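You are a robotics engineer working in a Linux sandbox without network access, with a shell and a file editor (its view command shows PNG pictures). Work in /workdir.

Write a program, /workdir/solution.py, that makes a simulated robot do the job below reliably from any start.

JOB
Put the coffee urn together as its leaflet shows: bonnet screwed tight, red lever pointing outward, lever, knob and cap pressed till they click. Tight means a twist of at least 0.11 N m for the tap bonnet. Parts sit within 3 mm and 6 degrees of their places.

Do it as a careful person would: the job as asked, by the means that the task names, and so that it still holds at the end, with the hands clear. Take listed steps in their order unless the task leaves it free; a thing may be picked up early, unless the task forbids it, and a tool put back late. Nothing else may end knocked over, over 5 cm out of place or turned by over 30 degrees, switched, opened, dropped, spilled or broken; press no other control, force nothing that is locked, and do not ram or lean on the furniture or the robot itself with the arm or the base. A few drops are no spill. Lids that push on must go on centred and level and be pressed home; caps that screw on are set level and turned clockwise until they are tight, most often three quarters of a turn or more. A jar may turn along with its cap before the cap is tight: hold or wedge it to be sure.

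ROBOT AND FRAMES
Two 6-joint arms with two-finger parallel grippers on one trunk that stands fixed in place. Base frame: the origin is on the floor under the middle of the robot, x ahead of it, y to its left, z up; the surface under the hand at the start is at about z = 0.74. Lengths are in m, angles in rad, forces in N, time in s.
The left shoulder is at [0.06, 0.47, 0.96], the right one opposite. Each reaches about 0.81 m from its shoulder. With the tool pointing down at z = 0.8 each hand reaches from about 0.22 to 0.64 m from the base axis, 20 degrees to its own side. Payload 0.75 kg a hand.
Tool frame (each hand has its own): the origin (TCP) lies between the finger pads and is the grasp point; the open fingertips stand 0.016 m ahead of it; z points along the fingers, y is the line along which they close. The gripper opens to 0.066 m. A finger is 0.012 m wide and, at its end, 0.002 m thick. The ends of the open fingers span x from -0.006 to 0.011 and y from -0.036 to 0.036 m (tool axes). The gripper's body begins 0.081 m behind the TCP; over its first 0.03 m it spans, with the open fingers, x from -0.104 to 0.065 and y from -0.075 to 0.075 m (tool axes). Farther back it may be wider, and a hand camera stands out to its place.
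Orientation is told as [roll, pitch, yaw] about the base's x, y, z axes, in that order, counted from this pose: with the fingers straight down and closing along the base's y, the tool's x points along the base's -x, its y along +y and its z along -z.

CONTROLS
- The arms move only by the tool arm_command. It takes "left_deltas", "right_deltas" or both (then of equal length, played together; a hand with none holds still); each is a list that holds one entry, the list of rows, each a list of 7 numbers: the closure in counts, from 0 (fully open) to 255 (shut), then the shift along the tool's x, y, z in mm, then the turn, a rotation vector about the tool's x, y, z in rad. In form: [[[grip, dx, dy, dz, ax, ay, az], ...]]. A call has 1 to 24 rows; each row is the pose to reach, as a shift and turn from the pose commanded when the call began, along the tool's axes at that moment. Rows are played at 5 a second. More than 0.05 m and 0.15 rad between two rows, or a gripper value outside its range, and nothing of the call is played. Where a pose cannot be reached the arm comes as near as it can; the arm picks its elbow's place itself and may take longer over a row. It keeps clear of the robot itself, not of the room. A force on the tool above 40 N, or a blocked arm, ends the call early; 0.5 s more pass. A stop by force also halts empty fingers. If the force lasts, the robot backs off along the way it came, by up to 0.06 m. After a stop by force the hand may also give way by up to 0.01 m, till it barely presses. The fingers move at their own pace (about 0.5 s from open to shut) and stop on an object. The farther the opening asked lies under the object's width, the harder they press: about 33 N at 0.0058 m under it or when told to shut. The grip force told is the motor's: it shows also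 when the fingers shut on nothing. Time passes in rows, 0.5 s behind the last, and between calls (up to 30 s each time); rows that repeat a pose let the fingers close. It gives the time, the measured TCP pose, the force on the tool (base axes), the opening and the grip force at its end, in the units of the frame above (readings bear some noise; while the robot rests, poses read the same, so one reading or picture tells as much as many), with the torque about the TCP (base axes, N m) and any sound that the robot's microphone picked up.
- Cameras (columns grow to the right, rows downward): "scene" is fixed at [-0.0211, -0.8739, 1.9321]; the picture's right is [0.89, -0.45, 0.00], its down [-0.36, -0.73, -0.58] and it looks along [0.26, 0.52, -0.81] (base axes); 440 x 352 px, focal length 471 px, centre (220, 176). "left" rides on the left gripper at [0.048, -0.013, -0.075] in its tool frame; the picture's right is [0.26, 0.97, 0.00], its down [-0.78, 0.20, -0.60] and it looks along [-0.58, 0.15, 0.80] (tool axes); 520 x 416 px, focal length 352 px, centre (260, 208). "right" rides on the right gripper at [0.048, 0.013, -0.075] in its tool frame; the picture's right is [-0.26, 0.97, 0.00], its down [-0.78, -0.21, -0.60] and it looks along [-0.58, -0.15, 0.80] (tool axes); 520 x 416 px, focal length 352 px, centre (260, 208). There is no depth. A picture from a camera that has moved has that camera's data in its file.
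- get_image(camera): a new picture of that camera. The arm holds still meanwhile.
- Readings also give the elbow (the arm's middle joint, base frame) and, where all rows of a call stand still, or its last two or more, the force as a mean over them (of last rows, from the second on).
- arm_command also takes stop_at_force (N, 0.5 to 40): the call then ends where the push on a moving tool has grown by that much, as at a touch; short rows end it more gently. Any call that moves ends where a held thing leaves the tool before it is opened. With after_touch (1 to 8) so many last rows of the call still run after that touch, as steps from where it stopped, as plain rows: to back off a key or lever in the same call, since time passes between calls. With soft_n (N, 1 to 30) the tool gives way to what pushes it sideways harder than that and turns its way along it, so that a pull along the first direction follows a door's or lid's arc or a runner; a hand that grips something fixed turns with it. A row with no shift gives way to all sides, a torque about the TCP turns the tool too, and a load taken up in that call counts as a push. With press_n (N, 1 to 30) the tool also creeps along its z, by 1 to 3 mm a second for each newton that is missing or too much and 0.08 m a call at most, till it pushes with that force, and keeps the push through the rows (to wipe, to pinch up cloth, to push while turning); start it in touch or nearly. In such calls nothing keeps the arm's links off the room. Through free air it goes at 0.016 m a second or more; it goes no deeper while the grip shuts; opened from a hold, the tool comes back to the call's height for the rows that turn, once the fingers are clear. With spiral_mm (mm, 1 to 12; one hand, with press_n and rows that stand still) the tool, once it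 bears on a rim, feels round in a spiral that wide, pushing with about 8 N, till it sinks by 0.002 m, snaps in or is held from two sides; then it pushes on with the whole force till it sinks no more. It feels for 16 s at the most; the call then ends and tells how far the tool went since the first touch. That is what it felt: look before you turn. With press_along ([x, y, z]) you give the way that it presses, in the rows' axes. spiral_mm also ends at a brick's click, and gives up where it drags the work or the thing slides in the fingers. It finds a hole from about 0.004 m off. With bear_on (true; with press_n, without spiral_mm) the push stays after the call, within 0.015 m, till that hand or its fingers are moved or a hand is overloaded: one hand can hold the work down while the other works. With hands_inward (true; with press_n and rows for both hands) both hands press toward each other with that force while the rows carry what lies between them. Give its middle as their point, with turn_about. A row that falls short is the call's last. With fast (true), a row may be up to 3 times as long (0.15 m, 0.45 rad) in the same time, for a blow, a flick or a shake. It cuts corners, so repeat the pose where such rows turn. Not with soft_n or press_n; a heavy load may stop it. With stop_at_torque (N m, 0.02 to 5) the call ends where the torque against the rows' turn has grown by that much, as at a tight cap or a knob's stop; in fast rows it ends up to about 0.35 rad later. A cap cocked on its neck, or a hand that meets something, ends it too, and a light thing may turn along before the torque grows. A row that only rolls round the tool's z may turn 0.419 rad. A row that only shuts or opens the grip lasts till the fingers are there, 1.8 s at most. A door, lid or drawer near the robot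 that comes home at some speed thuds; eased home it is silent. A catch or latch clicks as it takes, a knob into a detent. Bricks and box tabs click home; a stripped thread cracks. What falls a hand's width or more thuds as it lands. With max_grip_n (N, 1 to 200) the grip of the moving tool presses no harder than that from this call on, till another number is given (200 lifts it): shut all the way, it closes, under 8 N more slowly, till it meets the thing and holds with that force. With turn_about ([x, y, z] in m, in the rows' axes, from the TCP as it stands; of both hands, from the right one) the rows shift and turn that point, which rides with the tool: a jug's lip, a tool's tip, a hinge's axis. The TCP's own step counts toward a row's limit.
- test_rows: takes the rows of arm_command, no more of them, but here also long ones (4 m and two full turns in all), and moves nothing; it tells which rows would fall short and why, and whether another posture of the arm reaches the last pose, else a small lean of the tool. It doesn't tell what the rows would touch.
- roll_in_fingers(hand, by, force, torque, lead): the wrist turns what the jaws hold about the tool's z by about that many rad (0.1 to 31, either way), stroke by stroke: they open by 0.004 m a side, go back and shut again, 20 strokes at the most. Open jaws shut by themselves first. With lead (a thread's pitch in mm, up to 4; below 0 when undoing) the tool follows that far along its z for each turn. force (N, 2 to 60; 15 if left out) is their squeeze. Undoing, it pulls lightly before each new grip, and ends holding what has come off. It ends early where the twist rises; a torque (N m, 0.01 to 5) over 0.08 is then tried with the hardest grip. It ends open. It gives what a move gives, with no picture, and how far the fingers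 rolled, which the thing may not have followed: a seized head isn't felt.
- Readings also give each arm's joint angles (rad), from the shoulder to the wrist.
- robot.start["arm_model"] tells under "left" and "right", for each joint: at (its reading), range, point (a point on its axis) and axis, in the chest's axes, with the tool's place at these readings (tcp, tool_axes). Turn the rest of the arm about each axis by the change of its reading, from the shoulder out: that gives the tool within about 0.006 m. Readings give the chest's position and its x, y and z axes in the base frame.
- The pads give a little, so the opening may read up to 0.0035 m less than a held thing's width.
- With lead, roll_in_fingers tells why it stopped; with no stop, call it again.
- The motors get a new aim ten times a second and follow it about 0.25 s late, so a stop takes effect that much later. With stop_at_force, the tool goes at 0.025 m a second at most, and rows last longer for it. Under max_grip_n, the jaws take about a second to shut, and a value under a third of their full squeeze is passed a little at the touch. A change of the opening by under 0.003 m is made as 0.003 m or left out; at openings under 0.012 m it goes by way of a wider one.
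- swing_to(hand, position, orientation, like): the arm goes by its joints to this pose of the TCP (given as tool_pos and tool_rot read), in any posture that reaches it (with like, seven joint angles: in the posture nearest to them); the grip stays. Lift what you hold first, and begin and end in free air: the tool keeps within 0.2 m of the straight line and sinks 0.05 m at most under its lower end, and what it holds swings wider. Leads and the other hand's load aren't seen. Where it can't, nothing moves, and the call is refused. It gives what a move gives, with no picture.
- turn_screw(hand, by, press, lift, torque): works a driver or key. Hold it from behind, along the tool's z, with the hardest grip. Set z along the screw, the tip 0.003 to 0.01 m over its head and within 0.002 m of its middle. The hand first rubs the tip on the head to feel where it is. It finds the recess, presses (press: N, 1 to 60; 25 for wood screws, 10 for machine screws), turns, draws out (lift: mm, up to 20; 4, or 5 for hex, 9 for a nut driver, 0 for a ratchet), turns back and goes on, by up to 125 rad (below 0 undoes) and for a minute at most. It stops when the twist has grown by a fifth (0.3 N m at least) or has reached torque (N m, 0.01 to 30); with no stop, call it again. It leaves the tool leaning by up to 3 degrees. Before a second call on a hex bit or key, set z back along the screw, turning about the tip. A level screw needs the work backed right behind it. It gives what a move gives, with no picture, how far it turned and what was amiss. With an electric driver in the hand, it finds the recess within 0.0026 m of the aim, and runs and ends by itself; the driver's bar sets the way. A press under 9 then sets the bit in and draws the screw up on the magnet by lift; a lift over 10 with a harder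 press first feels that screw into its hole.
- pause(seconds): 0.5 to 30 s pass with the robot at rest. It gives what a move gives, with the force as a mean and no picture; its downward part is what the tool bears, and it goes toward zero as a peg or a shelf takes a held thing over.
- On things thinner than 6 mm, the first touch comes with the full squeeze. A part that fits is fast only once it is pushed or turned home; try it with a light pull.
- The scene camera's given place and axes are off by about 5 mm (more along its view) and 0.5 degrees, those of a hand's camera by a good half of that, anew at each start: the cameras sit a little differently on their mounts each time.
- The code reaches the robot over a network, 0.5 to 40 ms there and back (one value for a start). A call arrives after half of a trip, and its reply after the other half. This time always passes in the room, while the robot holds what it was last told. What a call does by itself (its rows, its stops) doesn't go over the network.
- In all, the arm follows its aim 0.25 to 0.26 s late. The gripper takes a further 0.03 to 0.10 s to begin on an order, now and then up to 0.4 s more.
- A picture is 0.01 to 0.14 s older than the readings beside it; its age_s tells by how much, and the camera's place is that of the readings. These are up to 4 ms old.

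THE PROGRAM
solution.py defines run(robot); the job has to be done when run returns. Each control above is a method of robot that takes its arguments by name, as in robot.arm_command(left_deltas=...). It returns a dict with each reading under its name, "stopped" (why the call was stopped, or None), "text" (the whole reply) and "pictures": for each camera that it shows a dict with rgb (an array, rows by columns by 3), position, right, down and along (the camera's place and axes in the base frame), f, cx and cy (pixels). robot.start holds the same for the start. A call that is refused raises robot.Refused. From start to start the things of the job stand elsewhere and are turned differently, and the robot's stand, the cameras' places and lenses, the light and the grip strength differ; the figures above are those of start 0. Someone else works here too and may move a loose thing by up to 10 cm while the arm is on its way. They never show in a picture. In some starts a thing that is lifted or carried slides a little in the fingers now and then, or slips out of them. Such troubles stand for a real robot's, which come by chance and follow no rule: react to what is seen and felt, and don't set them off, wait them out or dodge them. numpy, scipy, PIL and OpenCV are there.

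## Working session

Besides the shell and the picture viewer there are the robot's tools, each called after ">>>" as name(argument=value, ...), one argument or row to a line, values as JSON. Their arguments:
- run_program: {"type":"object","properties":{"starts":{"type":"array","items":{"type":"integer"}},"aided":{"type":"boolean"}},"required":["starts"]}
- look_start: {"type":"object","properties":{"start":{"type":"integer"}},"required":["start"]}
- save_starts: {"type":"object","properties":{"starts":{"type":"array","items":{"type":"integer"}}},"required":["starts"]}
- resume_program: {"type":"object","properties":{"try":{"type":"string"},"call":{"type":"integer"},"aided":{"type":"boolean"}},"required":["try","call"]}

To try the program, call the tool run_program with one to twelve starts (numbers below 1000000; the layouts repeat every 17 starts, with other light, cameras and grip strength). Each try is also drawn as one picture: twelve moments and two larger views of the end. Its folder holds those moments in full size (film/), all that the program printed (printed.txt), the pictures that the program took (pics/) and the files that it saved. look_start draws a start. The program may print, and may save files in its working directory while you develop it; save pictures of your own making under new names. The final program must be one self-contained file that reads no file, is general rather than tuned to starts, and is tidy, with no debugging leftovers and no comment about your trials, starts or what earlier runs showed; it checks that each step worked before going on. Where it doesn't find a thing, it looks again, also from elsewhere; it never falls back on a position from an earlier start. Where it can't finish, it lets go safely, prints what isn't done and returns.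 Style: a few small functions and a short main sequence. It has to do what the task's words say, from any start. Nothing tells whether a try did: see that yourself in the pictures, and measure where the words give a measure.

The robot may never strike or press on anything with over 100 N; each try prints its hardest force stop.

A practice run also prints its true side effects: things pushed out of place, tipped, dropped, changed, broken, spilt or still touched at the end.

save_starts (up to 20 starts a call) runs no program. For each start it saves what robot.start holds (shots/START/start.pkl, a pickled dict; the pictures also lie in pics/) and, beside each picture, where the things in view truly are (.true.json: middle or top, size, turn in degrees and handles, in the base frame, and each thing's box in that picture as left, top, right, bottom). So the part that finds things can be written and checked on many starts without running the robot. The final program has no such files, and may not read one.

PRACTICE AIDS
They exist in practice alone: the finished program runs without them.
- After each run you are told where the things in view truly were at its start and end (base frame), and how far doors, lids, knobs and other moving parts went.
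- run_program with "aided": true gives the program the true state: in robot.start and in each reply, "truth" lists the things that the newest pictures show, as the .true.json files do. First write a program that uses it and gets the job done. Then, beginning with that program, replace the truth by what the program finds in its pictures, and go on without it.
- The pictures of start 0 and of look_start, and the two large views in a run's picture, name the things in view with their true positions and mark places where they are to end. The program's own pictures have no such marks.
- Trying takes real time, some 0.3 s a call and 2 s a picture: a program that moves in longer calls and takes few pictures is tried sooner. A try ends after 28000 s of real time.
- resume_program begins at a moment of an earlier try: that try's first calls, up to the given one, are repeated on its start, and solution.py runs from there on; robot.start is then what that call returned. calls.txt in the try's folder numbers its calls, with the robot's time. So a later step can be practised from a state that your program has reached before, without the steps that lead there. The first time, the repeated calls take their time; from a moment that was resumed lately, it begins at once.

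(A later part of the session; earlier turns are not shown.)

```bash
cd /workdir; cat src/e_plan.py src/g_skills.py
```

```text
# ---------------------------------------------------------------- planning

@dataclass
class Fit:
    """How a part is held and where it goes. Lengths in mm, heights above the table, forces in N."""
    site: tuple      # place of its axis on the urn
    guides: tuple    # the pieces whose outline shows that place
    arrive: float    # height of its underside as it comes in
    entry: float     # ... as it begins to engage
    seat: float      # ... when it is home
    hold: float      # height of the fingertips on the part
    width: float     # its width there
    squeeze: float
    drop: float = 0  # how far it may slide home by itself
    press: float = 0

    def at(self, height):
        return Pose(np.r_[self.site, height] * MM)


FITS = {
    "plunger": Fit(TAP, ("tap",), 105, 71, 44, 44, 6.8, 25),
    "spring": Fit(TAP, ("plunger", "tap"), 140, 109, 73.3, 6.5, 12.4, 8, drop=10),
    "bonnet": Fit(TAP, ("plunger", "tap"), 135, 109, 59, 18, 36.6, 20),
    "lever": Fit(TAP, ("plunger", "bonnet"), 140, 109, 94, 7, 18, 40, press=28),
    "seal": Fit(GAUGE, ("gauge",), 90, 58.3, 38, 17, 20, 20, drop=8, press=28),
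    "tube": Fit(GAUGE, ("seal", "gauge"), 98, 64.5, 42, 78, 12, 25, press=28),
    "cap": Fit(GAUGE, ("tube", "seal"), 192, 164, 150, 6.5, 20, 30, press=28),
    "pump": Fit(POT, ("urn",), 192, 40, 30, 129, 12, 30),
    "basket": Fit(POT, ("pump",), 200, 176, 98.5, 30, 19.6, 40, drop=30),
    "spreader": Fit(POT, ("pump", "basket"), 200, 176, 146, 9, 23.4, 30, drop=10),
    "lid": Fit(POT, ("urn",), 200, 175, 165.5, 29, 40, 40),
    "knob": Fit(POT, ("lid",), 228, 204, 193, 16.5, 36, 30, press=28),
}
TILTS = np.radians(np.arange(-60, 61, 10))
HEADINGS = np.radians(np.arange(0, 360, 15))
FINGERTIP = np.array([0.0025, 0, 0.016])
SCREW_STROKE = 0.45


def box_surface(low, high):
    points = np.array(list(itertools.product(*(np.linspace(a, b, 2 + (b - a) // 15) for a, b in zip(low, high)))))
    return points[((points == low) | (points == high)).any(1)] * MM


HOUSING = np.vstack([box_surface((-25, -77, -100), (25, 77, -77)), box_surface((40, -30, -95), (68, 30, -72)),
                     box_surface((-108, -30, -140), (-25, 30, -88))])
FINGER = np.vstack([np.linspace(tip, root, 9) for tip, root in [
    ((-2, 0, 16), (-25, 3, -55)), ((7.5, 0, 16), (28, 3, -55)), ((-2, 2, 16), (-25, 25, -55)),
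    ((7.5, 2, 16), (28, 25, -55)), ((2.5, 2, 16), (2, 25, -55))]] + [box_surface((-30, 3, -72), (36, 28, -55)) / MM]) * MM


class Obstacles:
    """The table, the robot's platform, the leaflet's side of the table and some bodies."""

    def __init__(self, bodies):
        self.solids = [(solid, frame) for body in bodies for _, solid, frame in body.solids(SHAPES, FITTINGS)]
        self.centres = np.array([frame.p for _, frame in self.solids])
        self.reach = np.array([solid.radius + solid.top * np.sin(frame.lean) for solid, frame in self.solids]) + 0.06
        self.tops = np.array([frame.p[2] + solid.top + solid.radius * np.sin(frame.lean) for solid, frame in self.solids]) + 0.06

    def distance(self, points):
        x, y, z = points.T
        platform = np.maximum(x - 0.172, z - 0.818)
        columns = np.maximum(np.hypot(x - 0.06, np.abs(y) - 0.47) - 0.08, z - 0.99)
        leaflet = np.max([0.66 + 0.6 * (z - TABLE) - x, np.abs(y) - 0.38, z - 1.01], 0)
        gaps = np.min([z - TABLE, platform, columns, leaflet], 0)
        near = (np.hypot(x - self.centres[:, :1], y - self.centres[:, 1:2]) < self.reach[:, None]) & (z < self.tops[:, None])
        for k in np.flatnonzero(near.any(1)):
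            solid, frame = self.solids[k]
            gaps[near[k]] = np.minimum(gaps[near[k]], solid.distance(frame.into(points[near[k]])))
        return gaps

    def gaps(self, arm, q, width, load=np.zeros((0, 3))):
        """Distances of points on the hand, its load and the forearm, with how far each lies behind the fingertips."""
        tool, elbow = arm.pose_at(q), links(arm.side, q)[2][2]
        finger = FINGER + [0, width / 2, 0]
        hand = np.r_[finger, finger * [1, -1, 1], HOUSING, load]
        wrist = tool.p - 0.2 * tool.axis
        limbs = np.r_[np.linspace(tool.p - 0.12 * tool.axis, wrist, 4), np.linspace(wrist, elbow, 9)]
        gaps = self.distance(np.r_[tool.out(hand), limbs])
        gaps[len(hand):] -= 0.04
        return gaps, np.r_[0.016 - hand[:, 2], [0.1] * len(limbs)]

    def room(self, arm, q, width):
        """The hand's clearance as a multiple of what it needs."""
        gaps, behind = self.gaps(arm, q, width)
        return (gaps / np.clip(0.0012 + 0.06 * behind, 0, 0.006)).min()


def grasp_on(fit, heading, tilt):
    """The tool's pose in the frame of the part that it holds."""
    return hand_pose(UP * fit.hold * MM, heading, tilt) @ Pose(-FINGERTIP)


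def stand_off(hand, share=1.0):
    return hand + share * (0.02 * UP - 0.045 * hand.axis)


def strain(arm, poses, width, obstacles):
    """A cost for working at these poses: endless where the arm cannot reach them or would touch something."""
    first, angles = arm.joints(poses[0]), []
    for pose in poses:
        angles.append(arm.joints(pose, first))
        if joint_room(angles[-1]) < 0 or angles[-1][4] * first[4] < 0 or np.abs(angles[-1] - first).max() > 1.1:
            return np.inf
    room = np.inf
    for q in angles:
        room = min(room, obstacles.room(arm, q, width))
        if room < 1:
            return np.inf
    return 1.5 * np.exp(-min(map(joint_room, angles)) / 0.12) + 1.5 / room**2 + 0.25 * first[3]**2 + 0.04 * first[5]**2


def strain_table(arm, fit, pose, obstacles, passes):
    """The strain of each tilt and heading for a part at this pose; passes(hand) lists where else the hand has to go."""
    table = np.full((len(TILTS), len(HEADINGS)), np.inf)
    for i, j in np.ndindex(table.shape):
        hand = pose @ grasp_on(fit, HEADINGS[j], TILTS[i])
        if hand.axis[2] < -0.4:
            table[i, j] = strain(arm, [hand, *passes(hand)], opening(fit), obstacles) + 0.8 * (TILTS[i] - 0.2)**2
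    return table


def opening(fit):
    return (fit.width + 16) * MM


@dataclass
class Route:
    """One arm's way of taking a part and of holding it over its goal, where it is turned by `turn`."""
    cost: float
    arm: Arm
    grasp: Pose
    turn: float
    spot: Pose = None


def best_route(fit, takes, puts, keyed=False):
    routes = []
    for arm in takes:
        total = takes[arm][:, :, None] + puts[arm][:, None, :] + np.where(np.eye(len(HEADINGS)), 0, np.inf if keyed else 0)
        i, j, k = np.unravel_index(total.argmin(), total.shape)
        routes.append(Route(total.min(), arm, grasp_on(fit, HEADINGS[j], TILTS[i]), HEADINGS[k] - HEADINGS[j]))
    return min(routes, key=lambda route: route.cost)


def free_spots(obstacles, near):
    """A few places on the bare table that have room around them."""
    grid = np.array([(x, y, TABLE) for x in np.arange(0.26, 0.47, 0.02) for y in np.arange(-0.2, 0.25, 0.02)])
    ring = np.array([rot_z(angle)[:, 0] * radius for angle in HEADINGS for radius in (0.015, 0.03, 0.045)]) + 0.006 * UP
    free = [spot for spot in grid if obstacles.distance(spot + ring).min() > 0.002]
    spots = []
    for spot in sorted(free, key=lambda spot: norm(spot - near)):
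        if all(norm(spot - other.p) > 0.07 for other in spots):
            spots.append(Pose(spot))
    return spots[:4]


def plan(arms, part, urn, bodies):
    """The best route to the urn, or to a spot on the table from which a better one leads there."""
    fit, keyed = FITS[part.name], part.name == "lever"
    if not keyed:
        part.pose.R = rot_z(bearing(part.pose.axis)) @ rot_y(part.pose.lean)
    rest = [body for body in bodies if body is not part]

    def lifting(hand):
        return [stand_off(hand, 0.5), stand_off(hand), hand + 0.04 * UP]

    def fitting(hand):
        axis = (urn.pose @ fit.at(0)).p
        strokes = [hand.turned(angle, axis) for angle in (-SCREW_STROKE, SCREW_STROKE) if part.name == "bonnet"]
        return [stand_off(hand), hand + UP * (fit.arrive - fit.seat - fit.drop) * MM, *strokes]

    def tables(pose, obstacles, passes):
        return {arm: strain_table(arm, fit, pose, Obstacles(obstacles), passes) for arm in arms}

    takes, puts = tables(part.pose, bodies, lifting), tables(urn.pose @ fit.at(fit.seat + fit.drop), rest, fitting)
    routes = [best_route(fit, takes, puts, keyed)]
    if routes[0].cost > 3 and part.name != "tube":
        for spot in free_spots(Obstacles(rest), urn.pose.p - [0.22, 0, 0]):
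            spot.R = urn.pose.R
            there = tables(spot, [*rest, Body(part.name, spot)], lifting)
            first, second = best_route(fit, takes, there), best_route(fit, there, puts, keyed)
            routes.append(Route(first.cost + second.cost + 1, first.arm, first.grasp, first.turn, spot))
    return min(routes, key=lambda route: route.cost)


def way_to(arm, goal, obstacles):
    """Joint waypoints from where the arm is to the goal that keep the hand and its load well clear."""
    end, load = arm.joints(goal), np.zeros((0, 3))
    if arm.held:
        load = np.vstack([frame.out(solid.outline(UP + 1, 0.015)[:, :3]) for _, solid, frame in arm.held.solids(SHAPES)])
        load = arm.pose.into(load)

    def raised(q, rise):
        pose = arm.pose_at(q) + rise * UP
        while joint_room(arm.joints(pose, q)) < 0 < rise and norm(pose.p[:2] - shoulder(arm.side)[:2]) > 0.45:
            pose += 0.01 * unit(shoulder(arm.side) - pose.p) * [1, 1, 0]
        return np.clip(arm.joints(pose, q), JOINT_LOW, JOINT_HIGH)

    def gap(q):
        return obstacles.gaps(arm, q, arm.width, load)[0].min()

    ends, ways = (gap(arm.q), gap(end)), []
    for rises in sorted(itertools.product((0, 0.06, 0.13, 0.2), repeat=2), key=sum):
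        way = [arm.q, *(raised(q, rise) for q, rise in zip((arm.q, end), rises) if rise), end]
        path = np.vstack([np.linspace(a, b, 2 + int(np.abs((b - a) * [2, 2, 1.5, 1, 1, 0.5]).max() / 0.06)) for a, b in zip(way, way[1:])])
        places = np.array([arm.pose_at(q).p for q in path])
        wanted = np.min([ends[0] + 0.25 * norm(places - places[0]), ends[1] + 0.25 * norm(places - places[-1])], 0)
        ways.append(((np.minimum(wanted, 0.03) - [gap(q) for q in path]).max(), way[1:]))
        if ways[-1][0] < 0.002:
            break
    shortfall, way = min(ways, key=lambda entry: entry[0])
    if shortfall > 0.02:
        raise Trouble(f"the {arm.name} arm has no clear way")
    return way


# ------------------------------------------------------------------ skills

PARKED = (0.25, 0.45, 1.08)
SURVEY = [(0.28, 0.20, 1.03, -0.3, -0.4), (0.50, 0.22, 1.03, 1.4, -0.4), (0.36, 0.25, 1.02, 0.9, 0.2), (0.43, 0.46, 1.01, 0.3, -0.4),
          (0.52, 0.39, 1.02, -1.1, -0.4), (0.25, 0.52, 1.02, -1.5, -0.4), (0.33, 0.28, 1.02, -0.9, 0.15)]


def station(arm, x, y, z, heading=0.0, tilt=0.0):
    """A pose given for the left arm, mirrored for the right one."""
    return hand_pose((x, arm.side * y, z), arm.side * heading, tilt)


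class Cell:
    """The two arms and what is known about the things on the table."""

    def __init__(self, robot):
        self.arms = [Arm(robot, "right"), Arm(robot, "left")]
        self.bodies = {}

    @property
    def urn(self):
        return self.bodies["urn"]

    def obstacles(self, arm):
        return Obstacles([body for body in self.bodies.values() if body is not arm.held])

    def travel(self, arm, goal):
        other = self.arms[arm is self.arms[0]]
        for mover, pose in ((other, station(other, *PARKED)), (arm, goal)):
            if mover is arm or norm(mover.pose.p - pose.p) > 0.02:
                for q in way_to(mover, pose, self.obstacles(mover)):
                    mover.swing(q)

    def reachable(self, arm, pose, near):
        q, like = arm.joints(pose), arm.joints(near)
        return joint_room(q) > 0 and np.abs(q - like).max() < 0.6 and self.obstacles(arm).room(arm, q, arm.width) > 1.5


def survey(arm):
    """Looks over the arm's half of the table and calibrates the arm on the way. Returns the views and the tray."""
    views = []
    for pose in SURVEY:
        arm.swing(arm.joints(station(arm, *pose)))
        views.append(arm.look())
    arm.swing(arm.joints(station(arm, *PARKED)))
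    calibrate_mount(arm, views)
    calibrate_colour(arm, views)
    for view in views:
        view.place()
        view.mask_fingers()
    return views, Body(f"{arm.name} tray", calibrate_arm(arm, views))


def aside(cell, arm, hand):
    """Hand poses to both sides of this one, as far as the arm can take them."""
    poses = []
    for sign in (1, -1):
        tries = [hand + sign * sideways * hand.R[:, 1] for sideways in (0.03, 0.02, 0.01)]
        poses.append(next((pose for pose in tries if cell.reachable(arm, pose, hand)), hand))
    return poses


def pick(cell, part, route):
    arm, fit, others = route.arm, FITS[part.name], list(cell.bodies.values())
    arm.open(opening(fit))
    above = stand_off(part.pose @ route.grasp)
    cell.travel(arm, max(aside(cell, arm, above), key=lambda pose: norm(pose.p - above.p)))
    views = [arm.look()]
    part.covariance = spread(3 * MM, 2 * MM, 0.01, 0.05)
    refit(part, views, others)
    arm.glide(stand_off(part.pose @ route.grasp, 0.9), stand_off(part.pose @ route.grasp, 0.3))
    part.covariance = spread(1.5 * MM, 2 * MM, 0.01, 0.05)
    refit(part, views + [arm.look()], others)
    arm.settle(part.pose @ route.grasp, 0.0012)
    arm.close(fit.squeeze)
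    if abs(arm.width - fit.width * MM) > 0.005:
        arm.open(opening(fit))
        arm.glide(stand_off(arm.pose))
        raise Trouble(f"missed the {part.name}")
    arm.held, arm.in_hand = part, arm.pose.inv() @ part.pose
    arm.in_hand.p[1] = 0
    arm.glide(arm.pose + 0.04 * UP)


def check_hold(arm, view, others=()):
    """Finds how the held part sits between the fingers."""
    part, tool = arm.held, arm.pose
    pinch = tool.out(FINGERTIP - [0, 0, 0.004])
    swing = np.r_[np.cross(tool.R[:, 1], part.pose.p - pinch), tool.R[:, 1]] * 0.015
    sideways = np.r_[tool.R[:, 1], 0, 0, 0] * MM
    part.covariance = spread(0.4 * MM, 1.0 * MM, 0.005, 0.05) + np.outer(swing, swing) + np.outer(sideways, sideways)
    quality = refit(part, [view], others)
    arm.in_hand = tool.inv() @ part.pose
    return quality


def release(arm):
    fit = FITS[arm.held.name]
    arm.held = None
    arm.open(opening(fit))
    arm.glide(stand_off(arm.pose))


def lower(arm, goal, step=0.003):
    """Lowers the held part toward its goal until something stops it. Returns the height that is left."""
    heights = [arm.held.pose.p[2] - goal.p[2]]
    while heights[-1] > 0.001 and (len(heights) < 3 or heights[-3] - heights[-1] > 0.5 * step):
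        arm.glide((goal + max(heights[-1] - step, 0) * UP) @ arm.in_hand.inv())
        heights.append(arm.held.pose.p[2] - goal.p[2])
    return heights[-1]


def push(arm, hand, force, at):
    """Bears down with this force at a point, keeping the hand over its pose."""
    hand = hand + np.clip(arm.pose.p[2] - hand.p[2], 0, None) * UP
    q = arm.joints(hand, arm.q)
    aim = arm.order(q, arm.joints(hand + -0.003 * UP, q) - q, np.r_[force, np.cross(at - hand.p, force)])
    arm.play([(arm.aim + aim) / 2, aim, aim])


def set_down(cell, route):
    arm = route.arm
    goal = Pose(route.spot.p, route.spot.R @ rot_z(route.turn))
    cell.travel(arm, (goal + 0.04 * UP) @ arm.in_hand.inv())
    check_hold(arm, arm.look())
    arm.settle((goal + 0.006 * UP) @ arm.in_hand.inv())
    lower(arm, goal + -0.004 * UP)
    arm.held.pose = Pose(np.r_[arm.held.pose.p[:2], TABLE], rot_z(arm.held.pose.yaw))
    release(arm)


def scout(cell, name, route):
    """Measures where a part is to go, with the empty hand in nearly the posture that will bring it."""
    arm, fit, urn = route.arm, FITS[name], cell.urn
    hand = urn.pose @ fit.at(fit.entry + 8) @ Pose(R=rot_z(route.turn)) @ route.grasp
    arm.open()
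    first, second = aside(cell, arm, stand_off(hand + -min(fit.hold, 30) * MM * UP * (name != "pump"), 0.7))
    cell.travel(arm, first)
    views = [arm.look()]
    arm.glide(second)
    views.append(arm.look())
    urn.covariance = spread(4 * MM, 2.5 * MM, 0.003, 0.015)
    refit(urn, views)
    site, rest = urn.only(fit.guides), urn.only(set(urn.pieces) - set(fit.guides))
    site.covariance = spread(2.5 * MM, 2 * MM, 0.0005, 0.0005)
    refit(site, views, [rest])
    return site, rest
```

```bash
cd /workdir; cat dev/hooks.py dev/m1.py dev/mk.sh dev/rl.py dev/off.py dev/t7.py dev/lay.py
```

```text
# ===== dev hooks
import pickle, time, copy
LOG = dict(views=[], fits=[], moves=[], notes=[])
TRUTH = {}
NAMES={'coffee urn':'urn','tap plunger':'plunger','tap spring':'spring','tap bonnet':'bonnet','tap lever':'lever','gauge seal':'seal','gauge tube':'tube','gauge cap':'cap','pump tube':'pump','grounds basket':'basket','water spreader':'spreader','urn lid':'lid','sight knob':'knob'}
np.set_printoptions(precision=1, suppress=True, linewidth=200, floatmode='fixed')
def true_pose(t):
    n=t['name'];R=rot_z(np.radians(t['yaw']-90));p=np.r_[t['centre'][:2],t['foot_top_z'][0]]
    if n=='coffee urn': p=p+R@[-.0305,-.026,0]
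    if n=='tap lever': p=p+R@[-.0165,0,0]
    return Pose(p,R)
def plain(b): return dict(name=b.name, pose=(b.pose.p.copy(), b.pose.R.copy()), pieces={k:(v.p.copy(), v.R.copy()) for k,v in b.pieces.items()}, cov=b.covariance.copy())
def _look(self):
    r = self.robot.get_image(camera=self.name); pic = r['pictures'][self.name]
    v = View(self, pic); v.index = len(LOG['views'])
    for t in r.get('truth') or []:
        if t['name'] in NAMES: TRUTH[NAMES[t['name']]] = dict(t, view=v.index)
    LOG['views'].append(dict(arm=self.name, q=self.q, width=self.width, f=pic['f'], cx=pic['cx'], cy=pic['cy'], t=self.reply['t'], truth=r.get('truth'),
        jpg=cv2.imencode('.png', pic['rgb'])[1]))
    return v
Arm.look = _look
_refit = refit
VERBOSE = True
def refit(body, views, others=()):
    before = plain(body); p0 = body.pose; view = views[-1]
    q = _refit(body, views, others)
    import sys
    f = sys._getframe(1); tag = f.f_code.co_name
    LOG['fits'].append(dict(view=view.index, views=[v.index for v in views], tag=tag, before=before, after=plain(body), quality=q, others=[plain(o) for o in others if o is not body]))
    if VERBOSE: print(f"  fit{len(LOG['fits'])-1} v{view.index} {tag} {'+'.join(list(body.pieces)[:2])} q{q:.2f} d", p0.twist_to(body.pose)*[1e3,1e3,1e3,57.3,57.3,57.3])
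    return q
_play = Arm.play
def play(self, aims, **options):
    q0 = self.q; _play(self, aims, **options); r = self.reply; n = self.name
    extra = [l for l in r['text'].split('\n') if not l.startswith(('t:', 'left_', 'right_', 'chest', 'left joints allow', 'right joints allow')) and l.strip()]
    LOG['moves'].append(dict(arm=n, q0=q0, aims=np.array(aims), q=self.q, trim=self.trim.copy(), F=r[n+'_contact_force'], T=r[n+'_wrist_torque'], t=r['t'], w=self.width, g=r[n+'_grasp_force'], extra=extra, held=self.held and self.held.name))
    extra = [l for l in extra if 'picture' not in l.lower() and not l.startswith('truth')]
    if extra or r['stopped']: print('  TEXT', r['t'], r['stopped'], [e[:150] for e in extra[:3]])
Arm.play = play
def dump(cell):
    LOG['cal'] = {a.name: dict(zero=a.zero, shift=a.shift, mount=(a.mount.p, a.mount.R), table_colour=a.table_colour) for a in cell.arms}
    pickle.dump(LOG, open('log.pkl', 'wb'))
def force(arm): return np.array(arm.reply[arm.name+'_contact_force'])
import traceback
def mech(cell, name):
    part, fit = cell.bodies[name], FITS[name]
    print('==', name, time.strftime('%X'))
    for _ in range(3):
        route = plan(cell.arms, part, cell.urn, list(cell.bodies.values()))
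        print(' route', route.arm.name, round(route.cost, 1), 'tilt', round(np.degrees(np.arctan2(-route.grasp.R[2,0], -route.grasp.R[2,2]))), route.spot and route.spot.p*1000)
        if route.cost == np.inf: raise Trouble('no route')
        if not route.spot: break
        pick(cell, part, route); set_down(cell, route)
    arm = route.arm
    site, rest = scout(cell, name, route)
    pick(cell, part, route)
    print(' width', arm.width*1000, arm.reply[arm.name+'_grasp_force'])
    goal = lambda h: site.pose @ fit.at(h) @ Pose(R=rot_z(route.turn))
    hand = lambda h: goal(h) @ arm.in_hand.inv()
    height = lambda: site.pose.into(part.pose.p)[2]*1000
    def rep(tag): print(f' {tag} h {height():.1f} lat', (part.pose.p-goal(height()).p)[:2]*1000, f'lean {np.degrees(part.pose.lean):.1f} F', force(arm), 'T', np.array(arm.reply[arm.name+'_wrist_torque'])*100)
    cell.travel(arm, hand(fit.arrive))
    check_hold(arm)
    arm.settle(hand(fit.entry + 6)); rep('hover')
    if fit.site != POT or name == 'knob':
        glance(arm, site, [rest, part]); arm.settle(hand(fit.entry + 4)); rep('hover')
    floor = next((h for h in np.arange(fit.seat - 14, fit.entry) if cell.obstacles(arm).room(arm, arm.joints(hand(h), arm.q), arm.width) > 0.6), fit.entry)
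    print(' floor', floor)
    left = lower(arm, goal(floor)); rep('lowered')
    arm.look()
    if left > 0.0015 and name not in ('spring',):
        for F in (3, 6, 9) + ((13, 17, 21) if fit.press else ()):
            push(arm, -F * UP, part.pose.p); rep(f'push {F}')
            if 'click' in arm.reply['text']: break
        if name == 'bonnet': screw(cell, arm, part, rep)
        arm.play([arm.order(arm.q)] * 2); rep('ease')
    release(arm); arm.look()
    t = TRUTH[name]; u = TRUTH['urn']; up = true_pose(u)
    print(' TRUTH', t['view'], 'z', (np.array(t['foot_top_z'])-TABLE)*1000, 'lat', up.into(np.array(t['centre']))[:2]*1000, 'tilt', t['tilt'], 'yaw', t['yaw']-u['yaw'], 'urn', up.p*1000, u['tilt'])
    del cell.bodies[name]
    cell.urn.pieces[name] = fit.at((t['foot_top_z'][0]-TABLE)*1000)
def screw(cell, arm, part, rep):
    fit = FITS['bonnet']; centre = part.pose.p.copy(); mid = arm.pose
    for k in range(7):
        a0 = 0 if k == 0 else SCREW_STROKE
        z = arm.pose.p[2] - mid.p[2]
        for a in np.linspace(a0, -SCREW_STROKE, 3)[1:]:
            arm.glide(mid.turned(a, centre) + (arm.pose.p[2] - mid.p[2]) * UP, wrench=np.r_[-5 * UP, 0, 0, 0]); rep(f'turn {k} {a:.2f} got {np.degrees(wrap(arm.pose.yaw-mid.yaw)):.1f}')
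        arm.play([arm.order(arm.q)] * 2); z = arm.pose.p[2] - mid.p[2]
        arm.open(opening(fit))
        arm.glide(*[mid.turned(a, centre) + z * UP for a in np.linspace(-SCREW_STROKE, SCREW_STROKE, 7)[1:]]); arm.settle(mid.turned(SCREW_STROKE, centre) + z * UP)
        arm.look(); t = TRUTH['bonnet']; print('  bonnet', t['foot_top_z'], t['yaw'], t['tilt'], TRUTH['urn']['centre'], TRUTH['urn']['yaw'])
        arm.close(fit.squeeze)
def run(robot):
    cell = Cell(robot)
    try:
        for arm in cell.arms: arm.swing(arm.joints(station(arm, *PARKED)))
        for arm in cell.arms:
            views, tray = survey(arm); cell.bodies[tray.name] = tray
        for n, t in TRUTH.items(): cell.bodies[n] = Body(n, true_pose(t))
        for name in ORDER(robot):
            try: mech(cell, name)
            except Trouble as e:
                print('TROUBLE', e)
                for arm in cell.arms:
                    if arm.held: release(arm)
    except Exception: traceback.print_exc(file=__import__('sys').stdout)
    dump(cell)
def ORDER(robot):
    return list(FITS)
#!/bin/bash
# usage: mk.sh [dev tails...]
cd /workdir; cat src/*.py > solution.py; for t in "$@"; do cat dev/$t.py >> solution.py; done; python3 -m py_compile solution.py && wc -l solution.py
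from off import *
load('deg')
class Run:
    def __init__(s,name):
        s.dir=sorted(glob.glob(f'/workdir/runs/{name}*'))[-1];s.L=pickle.load(open(s.dir+'/log.pkl','rb'));s.cache={}
    def arm(s,n):
        a=Arm.__new__(Arm);c=s.L['cal'][n];a.name=n;a.side=1 if n=='left' else -1;a.zero=c['zero'];a.shift=c['shift'];a.mount=Pose(*c['mount']);a.table_colour=c['table_colour'];a.held=None;return a
    def view(s,i):
        if i not in s.cache:
            d=s.L['views'][i];a=s.arm(d['arm']);a.q=d['q'];a.width=d['width']
            v=View(a,dict(d,rgb=cv2.imdecode(d['jpg'],1)));v.truth={NAMES.get(t['name'],t['name']):t for t in d['truth'] or []};v.index=i;s.cache[i]=v
        return s.cache[i]
    def body(s,d):
        b=Body(d['name'],Pose(*d['pose']),{k:Pose(*v) for k,v in d['pieces'].items()});b.covariance=d['cov'];return b
    def fit(s,i):
        f=s.L['fits'][i];return s.view(f['view']),s.body(f['before']),s.body(f['after']),[s.body(o) for o in f['others']],f
    def show(s,i,size=390,which='after',full=False):
        v,b0,b1,o,f=s.fit(i);b=b1 if which=='after' else b0
        if full or 'urn' in b.pieces: im=cv2.resize(overlay(v,[b],o),(size,size*4//5),interpolation=cv2.INTER_AREA)
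        else:
            P=b.edges(v,o)[0];P=P if len(P) else b.pose.p[None];c=(P.max(0)+P.min(0))/2;im=overlay(v,[b],o,c,max(.018,.6*norm(P.max(0)-P.min(0))),size)
        return im,f"{i} {f['tag'][-8:]} {list(b.pieces)[-1]} {f['quality']:.2f}"
    def raw(s,i,size=390): return cv2.resize(gam(s.view(i).rgb)[::-1,::-1],(size,size*4//5),interpolation=cv2.INTER_AREA),f'v{i}'
if __name__=='__main__':
    r=Run(sys.argv[1]);A=sys.argv[2:];size=520 if len(A)<=3 else 390 if len(A)<=8 else 310
    o=[r.raw(int(a[1:]),size) if a[0]=='v' else r.show(int(a[1:]),size,full=True) if a[0]=='F' else r.show(int(a[1:]),size,'before') if a[0]=='b' else r.show(int(a),size) for a in A]
    sheet([x[0] for x in o],'/workdir/view/a.png',min(len(A),1560//size),[x[1] for x in o])
from data import *; from sheet import *
import glob,time
def load(*parts):
    g=sys._getframe(1).f_globals
    for f in sorted(glob.glob('/workdir/src/*.py')):
        if f.split('/')[-1][0] in parts[0]: exec(compile(open(f).read(),f,'exec'),g)
load('abc')
class FakeArm:
    def __init__(s,name):
        s.name=name;s.side=1 if name=='left' else -1;s.zero=np.zeros(6);s.shift=np.zeros(3);s.mount=nominal_mount(s.side)
    def take(s,r):
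        n=s.name;s.read=Pose(r[n+'_tool_pos'],Rotation.from_euler('xyz',r[n+'_tool_rot']).as_matrix()@FINGERS_DOWN);s.q=inverse(s.side,s.read,np.delete(r[n+'_joint angles'],2));s.width=r[n+'_gripper_width']
    def pose_at(s,q): return forward(s.side,q+s.zero)+s.shift
def views_of(L,arm):
    V=[]
    for l in L:
        if l['arm']==arm.name: arm.take(l['r']);V.append(View(arm,l['pic']))
    return V
def dots(im,uv,col=(255,255,0),scale=1,rad=0):
    for u,v in uv:
        if abs(u)<5000 and abs(v)<5000: cv2.circle(im,(int(round((u+.5)*scale-.5)),int(round((v+.5)*scale-.5))),rad,col,-1)

def calibrated(L,n):
    a=FakeArm(n);V=views_of(L,a);calibrate_mount(a,V);calibrate_colour(a,V)
    for v in V: v.place();v.mask_fingers()
    return a,V,calibrate_arm(a,V)
def cached(s):
    import os
    L=survey(s);fn=f'/tmp/cal{s}.pkl';out={}
    if not os.path.exists(fn):
        d={}
        for n in('right','left'):
            a,V,t=calibrated(L,n);d[n]=(a.zero,a.shift,a.mount.p,a.mount.R,a.table_colour,t.p,t.R)
        pickle.dump(d,open(fn,'wb'))
    for n,d in pickle.load(open(fn,'rb')).items():
        a=FakeArm(n);a.zero,a.shift,a.mount,a.table_colour=d[0],d[1],Pose(d[2],d[3]),d[4];out[n]=(a,views_of(L,a),Pose(d[5],d[6]))
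    return out,truth(L)
NAMES={'coffee urn':'urn','tap plunger':'plunger','tap spring':'spring','tap bonnet':'bonnet','tap lever':'lever','gauge seal':'seal','gauge tube':'tube','gauge cap':'cap','pump tube':'pump','grounds basket':'basket','water spreader':'spreader','urn lid':'lid','sight knob':'knob','parts tray':'right tray','parts tray L':'left tray'}
def true_pose(t):
    n=t['name'];R=rot_z(np.radians(t['yaw']-90));p=np.r_[t['centre'][:2],t['foot_top_z'][0]]
    if n=='coffee urn': p=p+R@[-.0305,-.026,0]
    if n=='tap lever': p=p+R@[-.0165,0,0]
    if n=='parts tray': R=rot_z(np.radians(t['yaw']+90))
    return Pose(p,R)
def overlay(v,bodies,others=(),centre=None,half=None,size=400,g=.7):
    if centre is None: M=np.array([[-1.,0,519],[0,-1,415]]);wh=(520,416);k=1
    else:
        c=v.pixels(centre);k=size/2/(v.f*half/v.camera.into(centre)[2]);M=np.array([[-k,0,size/2+c[0]*k],[0,-k,size/2+c[1]*k]]);wh=(size,size)
    im=cv2.warpAffine(gam(v.rgb,g),M,wh,flags=cv2.INTER_CUBIC)
    for b in bodies:
        uv=v.pixels(b.edges(v,[o for o in others if o is not b],3.5)[0]);dots(im,uv[v.shows(uv)]@M[:,:2].T+M[:,2],rad=int(k>3))
    return im
from off import *
load('de')
class A(Arm):
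    def __init__(s,name): s.name=name;s.side=1 if name=='left' else -1;s.zero=np.zeros(6);s.shift=np.zeros(3);s.held=None
def scene(s):
    T=truth(survey(s));B={}
    for k,t in T.items():
        if k in NAMES:
            p=true_pose(t)
            if t['tilt']==90: p=Pose(np.array(t['centre'])-.013*rot_z(np.radians(t['yaw']))[:,0],rot_z(np.radians(t['yaw']))@rot_y(np.pi/2))
            B[NAMES[k]]=Body(NAMES[k],p)
    return B
if __name__=='__main__':
  arms=[A('right'),A('left')]
  for s in map(int,sys.argv[1:]):
    B=scene(s);urn=B['urn'];t0=time.time();out=[]
    for n,f in FITS.items():
        if n in B:
            for k in range(2):
                r=plan(arms,B[n],urn,list(B.values()));h=B[n].pose@r.grasp
                tilt=np.degrees(np.arctan2(-r.grasp.R[2,0],-r.grasp.R[2,2]))
                g=(r.spot or urn.pose@f.at(f.seat))@Pose(R=rot_z(r.turn))
                out.append(f"{n[:4]} {r.arm.name[0]}{tilt:.0f} c{r.cost:.1f}"+('*' if r.spot else ''))
                if r.spot is None: break
                B[n].pose=g
            del B[n]
        urn.pieces[n]=f.at(f.seat)
    print(s%17,' | '.join(out),f'{time.time()-t0:.0f}s',flush=True)
import json,collections,numpy as np
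T=collections.defaultdict(dict)
for s in range(17):
    for c in ['scene','left','right']:
        for t in json.load(open(f'/workdir/shots/{s}/pics/000_{c}.true.json'))['things']:
            n=t['name']
            if n=='parts tray': n+=' L' if t['centre'][1]>0 else ' R'
            T[s][n]=t
if __name__=='__main__':
    N=['coffee urn','tap plunger','tap spring','tap bonnet','tap lever','gauge seal','gauge tube','gauge cap','pump tube','grounds basket','water spreader','urn lid','sight knob']
    print(N)
    for s in range(17):
        print('%2d'%s,' '.join(('%3d,%4d'%(T[s][n]['centre'][0]*1000,T[s][n]['centre'][1]*1000)+('t%d'%T[s][n]['tilt'] if T[s][n]['tilt'] else '')).ljust(11) if n in T[s] else '-'.ljust(11) for n in N))
```

```bash
cd /workdir; python3 dev/lay.py | head -70; ls runs; ls start0/pics; cat shots/0/pics/*scene*.true.json | head -c 3000
```

```text
['coffee urn', 'tap plunger', 'tap spring', 'tap bonnet', 'tap lever', 'gauge seal', 'gauge tube', 'gauge cap', 'pump tube', 'grounds basket', 'water spreader', 'urn lid', 'sight knob']
 0 494, -76    406,-269    -           301,-550    274,-238    270,-444    455,-450    286,-401    371,-421    500,-320    286, 265t1  483, 267    336, 423   
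 1 543, -79    248,-323    323,-480    350,-403    284,-243    292,-335    455,-450    349,-314    470,-542    515,-353    342, 244    491, 321    331, 404   
 2 417, -31    196,-442    -           452,-536    261,-287    303,-324    405,-450    367,-306    266,-442    450,-320    333, 241    480, 323    343, 400   
 3 518,-118    390,-335    290,-446    308,-587    254,-320t26 367,-392    455,-500    389,-521    551,-486    500,-370    360, 175    503, 263    345, 280   
 4 509,  16    368,-176    319,-286    295,-434    263,-156    288,-345    455,-350    451,-459    390,-432    500,-220    343, 399t6  501, 441    294, 507   
 5 536,  -1    408,-209    -           403,-355    311,-237    460,-510    455,-400    402,-256    323,-410    500,-270    317, 294t1  515, 353    270, 461   
 6 500,-106    289,-320    330,-490    260,-524    238,-286    505,-580    405,-500    543,-524    482,-494    450,-370    279, 201    436, 260    247, 351   
 7 531, -44    246,-483    428,-531    561,-543    251,-249t9  411,-455    455,-450    286,-442    349,-468    481,-314    342, 245    503, 294    328, 383   
 8 502,  20    312,-197    451,-438    304,-354    311,-237    -           455,-400    383,-285    -           500,-270    390, 286    515, 397    360, 389   
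 9 508, -15    440,-235    356,-246    434,-502    294,-402t15 650,-327    -           439,-358    587,-388    532,-284    378, 263    532, 330    -          
10 486,  -9    318,-276    318,-432    251,-526    257,-264t15 344,-541    405,-450    480,-528    293,-365    450,-320    307, 261t1  480, 342    338, 372   
11 496,  14    645,-229    397,-364    528,-486    351,-221t15 444,-419    505,-400    422,-281    570,-385    550,-270    365, 327t1  566, 377    424, 459   
12 547,  93    390,-185    303,-308    294,-374    311,-187    596,-277    455,-350    475,-385    554,-340    500,-220    295, 350t1  494, 423    269, 517t7 
13 556,  36    298,-222    621,-369    433,-281    330,-154    465,-372    505,-350    405,-451    648,-453    537,-251    362, 357t1  589, 384    371, 476   
14 511, -61    360,-263    572,-403    324,-467    291,-239    381,-481    455,-450    271,-455    494,-544    500,-320    288, 275t1  482, 280    340, 413t6 
15 550, -11    353,-214    458,-427    341,-415    314,-181t9  425,-479t90 505,-400    492,-357    376,-341    550,-270    394, 332t1  576, 348    422, 453   
16 530, -79    248,-351    386,-434    391,-531    311,-287    404,-394    455,-450    335,-354    524,-451    500,-320    305, 262t1  482, 280    371, 425   
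002_start1
003_start0
004_start0
005_start0
006_start0
007_start0
008_start0
009_start2
010_start17
010_start18
010_start19
010_start20
010_start21
010_start22
011_start23
011_start24
011_start25
011_start26
011_start27
011_start28
011_start29
011_start30
011_start31
011_start32
011_start33
012_start18
013_start18
014_start18
000_left.json
000_left.png
000_right.json
000_right.png
000_scene.json
000_scene.png
{"time_s": 0.0, "things": [{"name": "coffee urn", "centre": [0.494, -0.076, 0.827], "size": [0.224, 0.238, 0.175], "yaw": -97.0, "tilt": 0, "foot_top_z": [0.74, 0.915], "box": [216, 100, 297, 175]}, {"name": "pump tube", "centre": [0.371, -0.421, 0.817], "size": [0.05, 0.05, 0.146], "yaw": 15.0, "tilt": 0, "foot_top_z": [0.744, 0.89], "box": [266, 232, 284, 268]}, {"name": "grounds basket", "centre": [0.5, -0.32, 0.768], "size": [0.11, 0.11, 0.048], "yaw": -90.0, "tilt": 0, "foot_top_z": [0.744, 0.792], "box": [277, 190, 317, 231]}, {"name": "water spreader", "centre": [0.286, 0.265, 0.762], "size": [0.114, 0.114, 0.019], "yaw": 107.0, "tilt": 1, "foot_top_z": [0.752, 0.773], "box": [137, 94, 170, 119]}, {"name": "urn lid", "centre": [0.483, 0.267, 0.763], "size": [0.166, 0.166, 0.039], "yaw": -113.0, "tilt": 0, "foot_top_z": [0.744, 0.783], "box": [181, 72, 222, 105]}, {"name": "tap plunger", "centre": [0.406, -0.269, 0.777], "size": [0.023, 0.023, 0.066], "yaw": -123.0, "tilt": 0, "foot_top_z": [0.744, 0.81], "box": [256, 200, 264, 215]}, {"name": "gauge seal", "centre": [0.27, -0.444, 0.757], "size": [0.02, 0.02, 0.027], "yaw": 33.0, "tilt": 0, "foot_top_z": [0.744, 0.771], "box": [243, 275, 251, 286]}, {"name": "gauge tube", "centre": [0.455, -0.45, 0.805], "size": [0.012, 0.012, 0.122], "yaw": -90.0, "tilt": 0, "foot_top_z": [0.744, 0.866], "box": [305, 233, 316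, 254]}, {"name": "sight knob", "centre": [0.336, 0.423, 0.754], "size": [0.036, 0.036, 0.029], "yaw": -78.0, "tilt": 0, "foot_top_z": [0.74, 0.769], "box": [145, 68, 155, 79]}, {"name": "tap bonnet", "centre": [0.301, -0.55, 0.757], "size": [0.038, 0.038, 0.034], "yaw": -53.0, "tilt": 0, "foot_top_z": [0.74, 0.774], "box": [269, 301, 285, 320]}, {"name": "tap lever", "centre": [0.274, -0.238, 0.754], "size": [0.018, 0.051, 0.02], "yaw": 176.0, "tilt": 0, "foot_top_z": [0.744, 0.764], "box": [209, 211, 219, 229]}, {"name": "gauge cap", "centre": [0.286, -0.401, 0.752], "size": [0.02, 0.02, 0.017], "yaw": 6.0, "tilt": 0, "foot_top_z": [0.744, 0.761], "box": [241, 261, 248, 270]}, {"name": "parts tray", "centre": [0.42, 0.265, 0.746], "size": [0.265, 0.325, 0.013], "yaw": -90.0, "tilt": 0, "foot_top_z": [0.74, 0.753], "box": [134, 60, 227, 136]}, {"name": "parts tray", "centre": [0.42, -0.365, 0.755], "size": [0.265, 0.325, 0.03], "yaw": -90.0, "tilt": 0, "foot_top_z": [0.74, 0.77], "box": [210, 182, 353, 300]}]}
```

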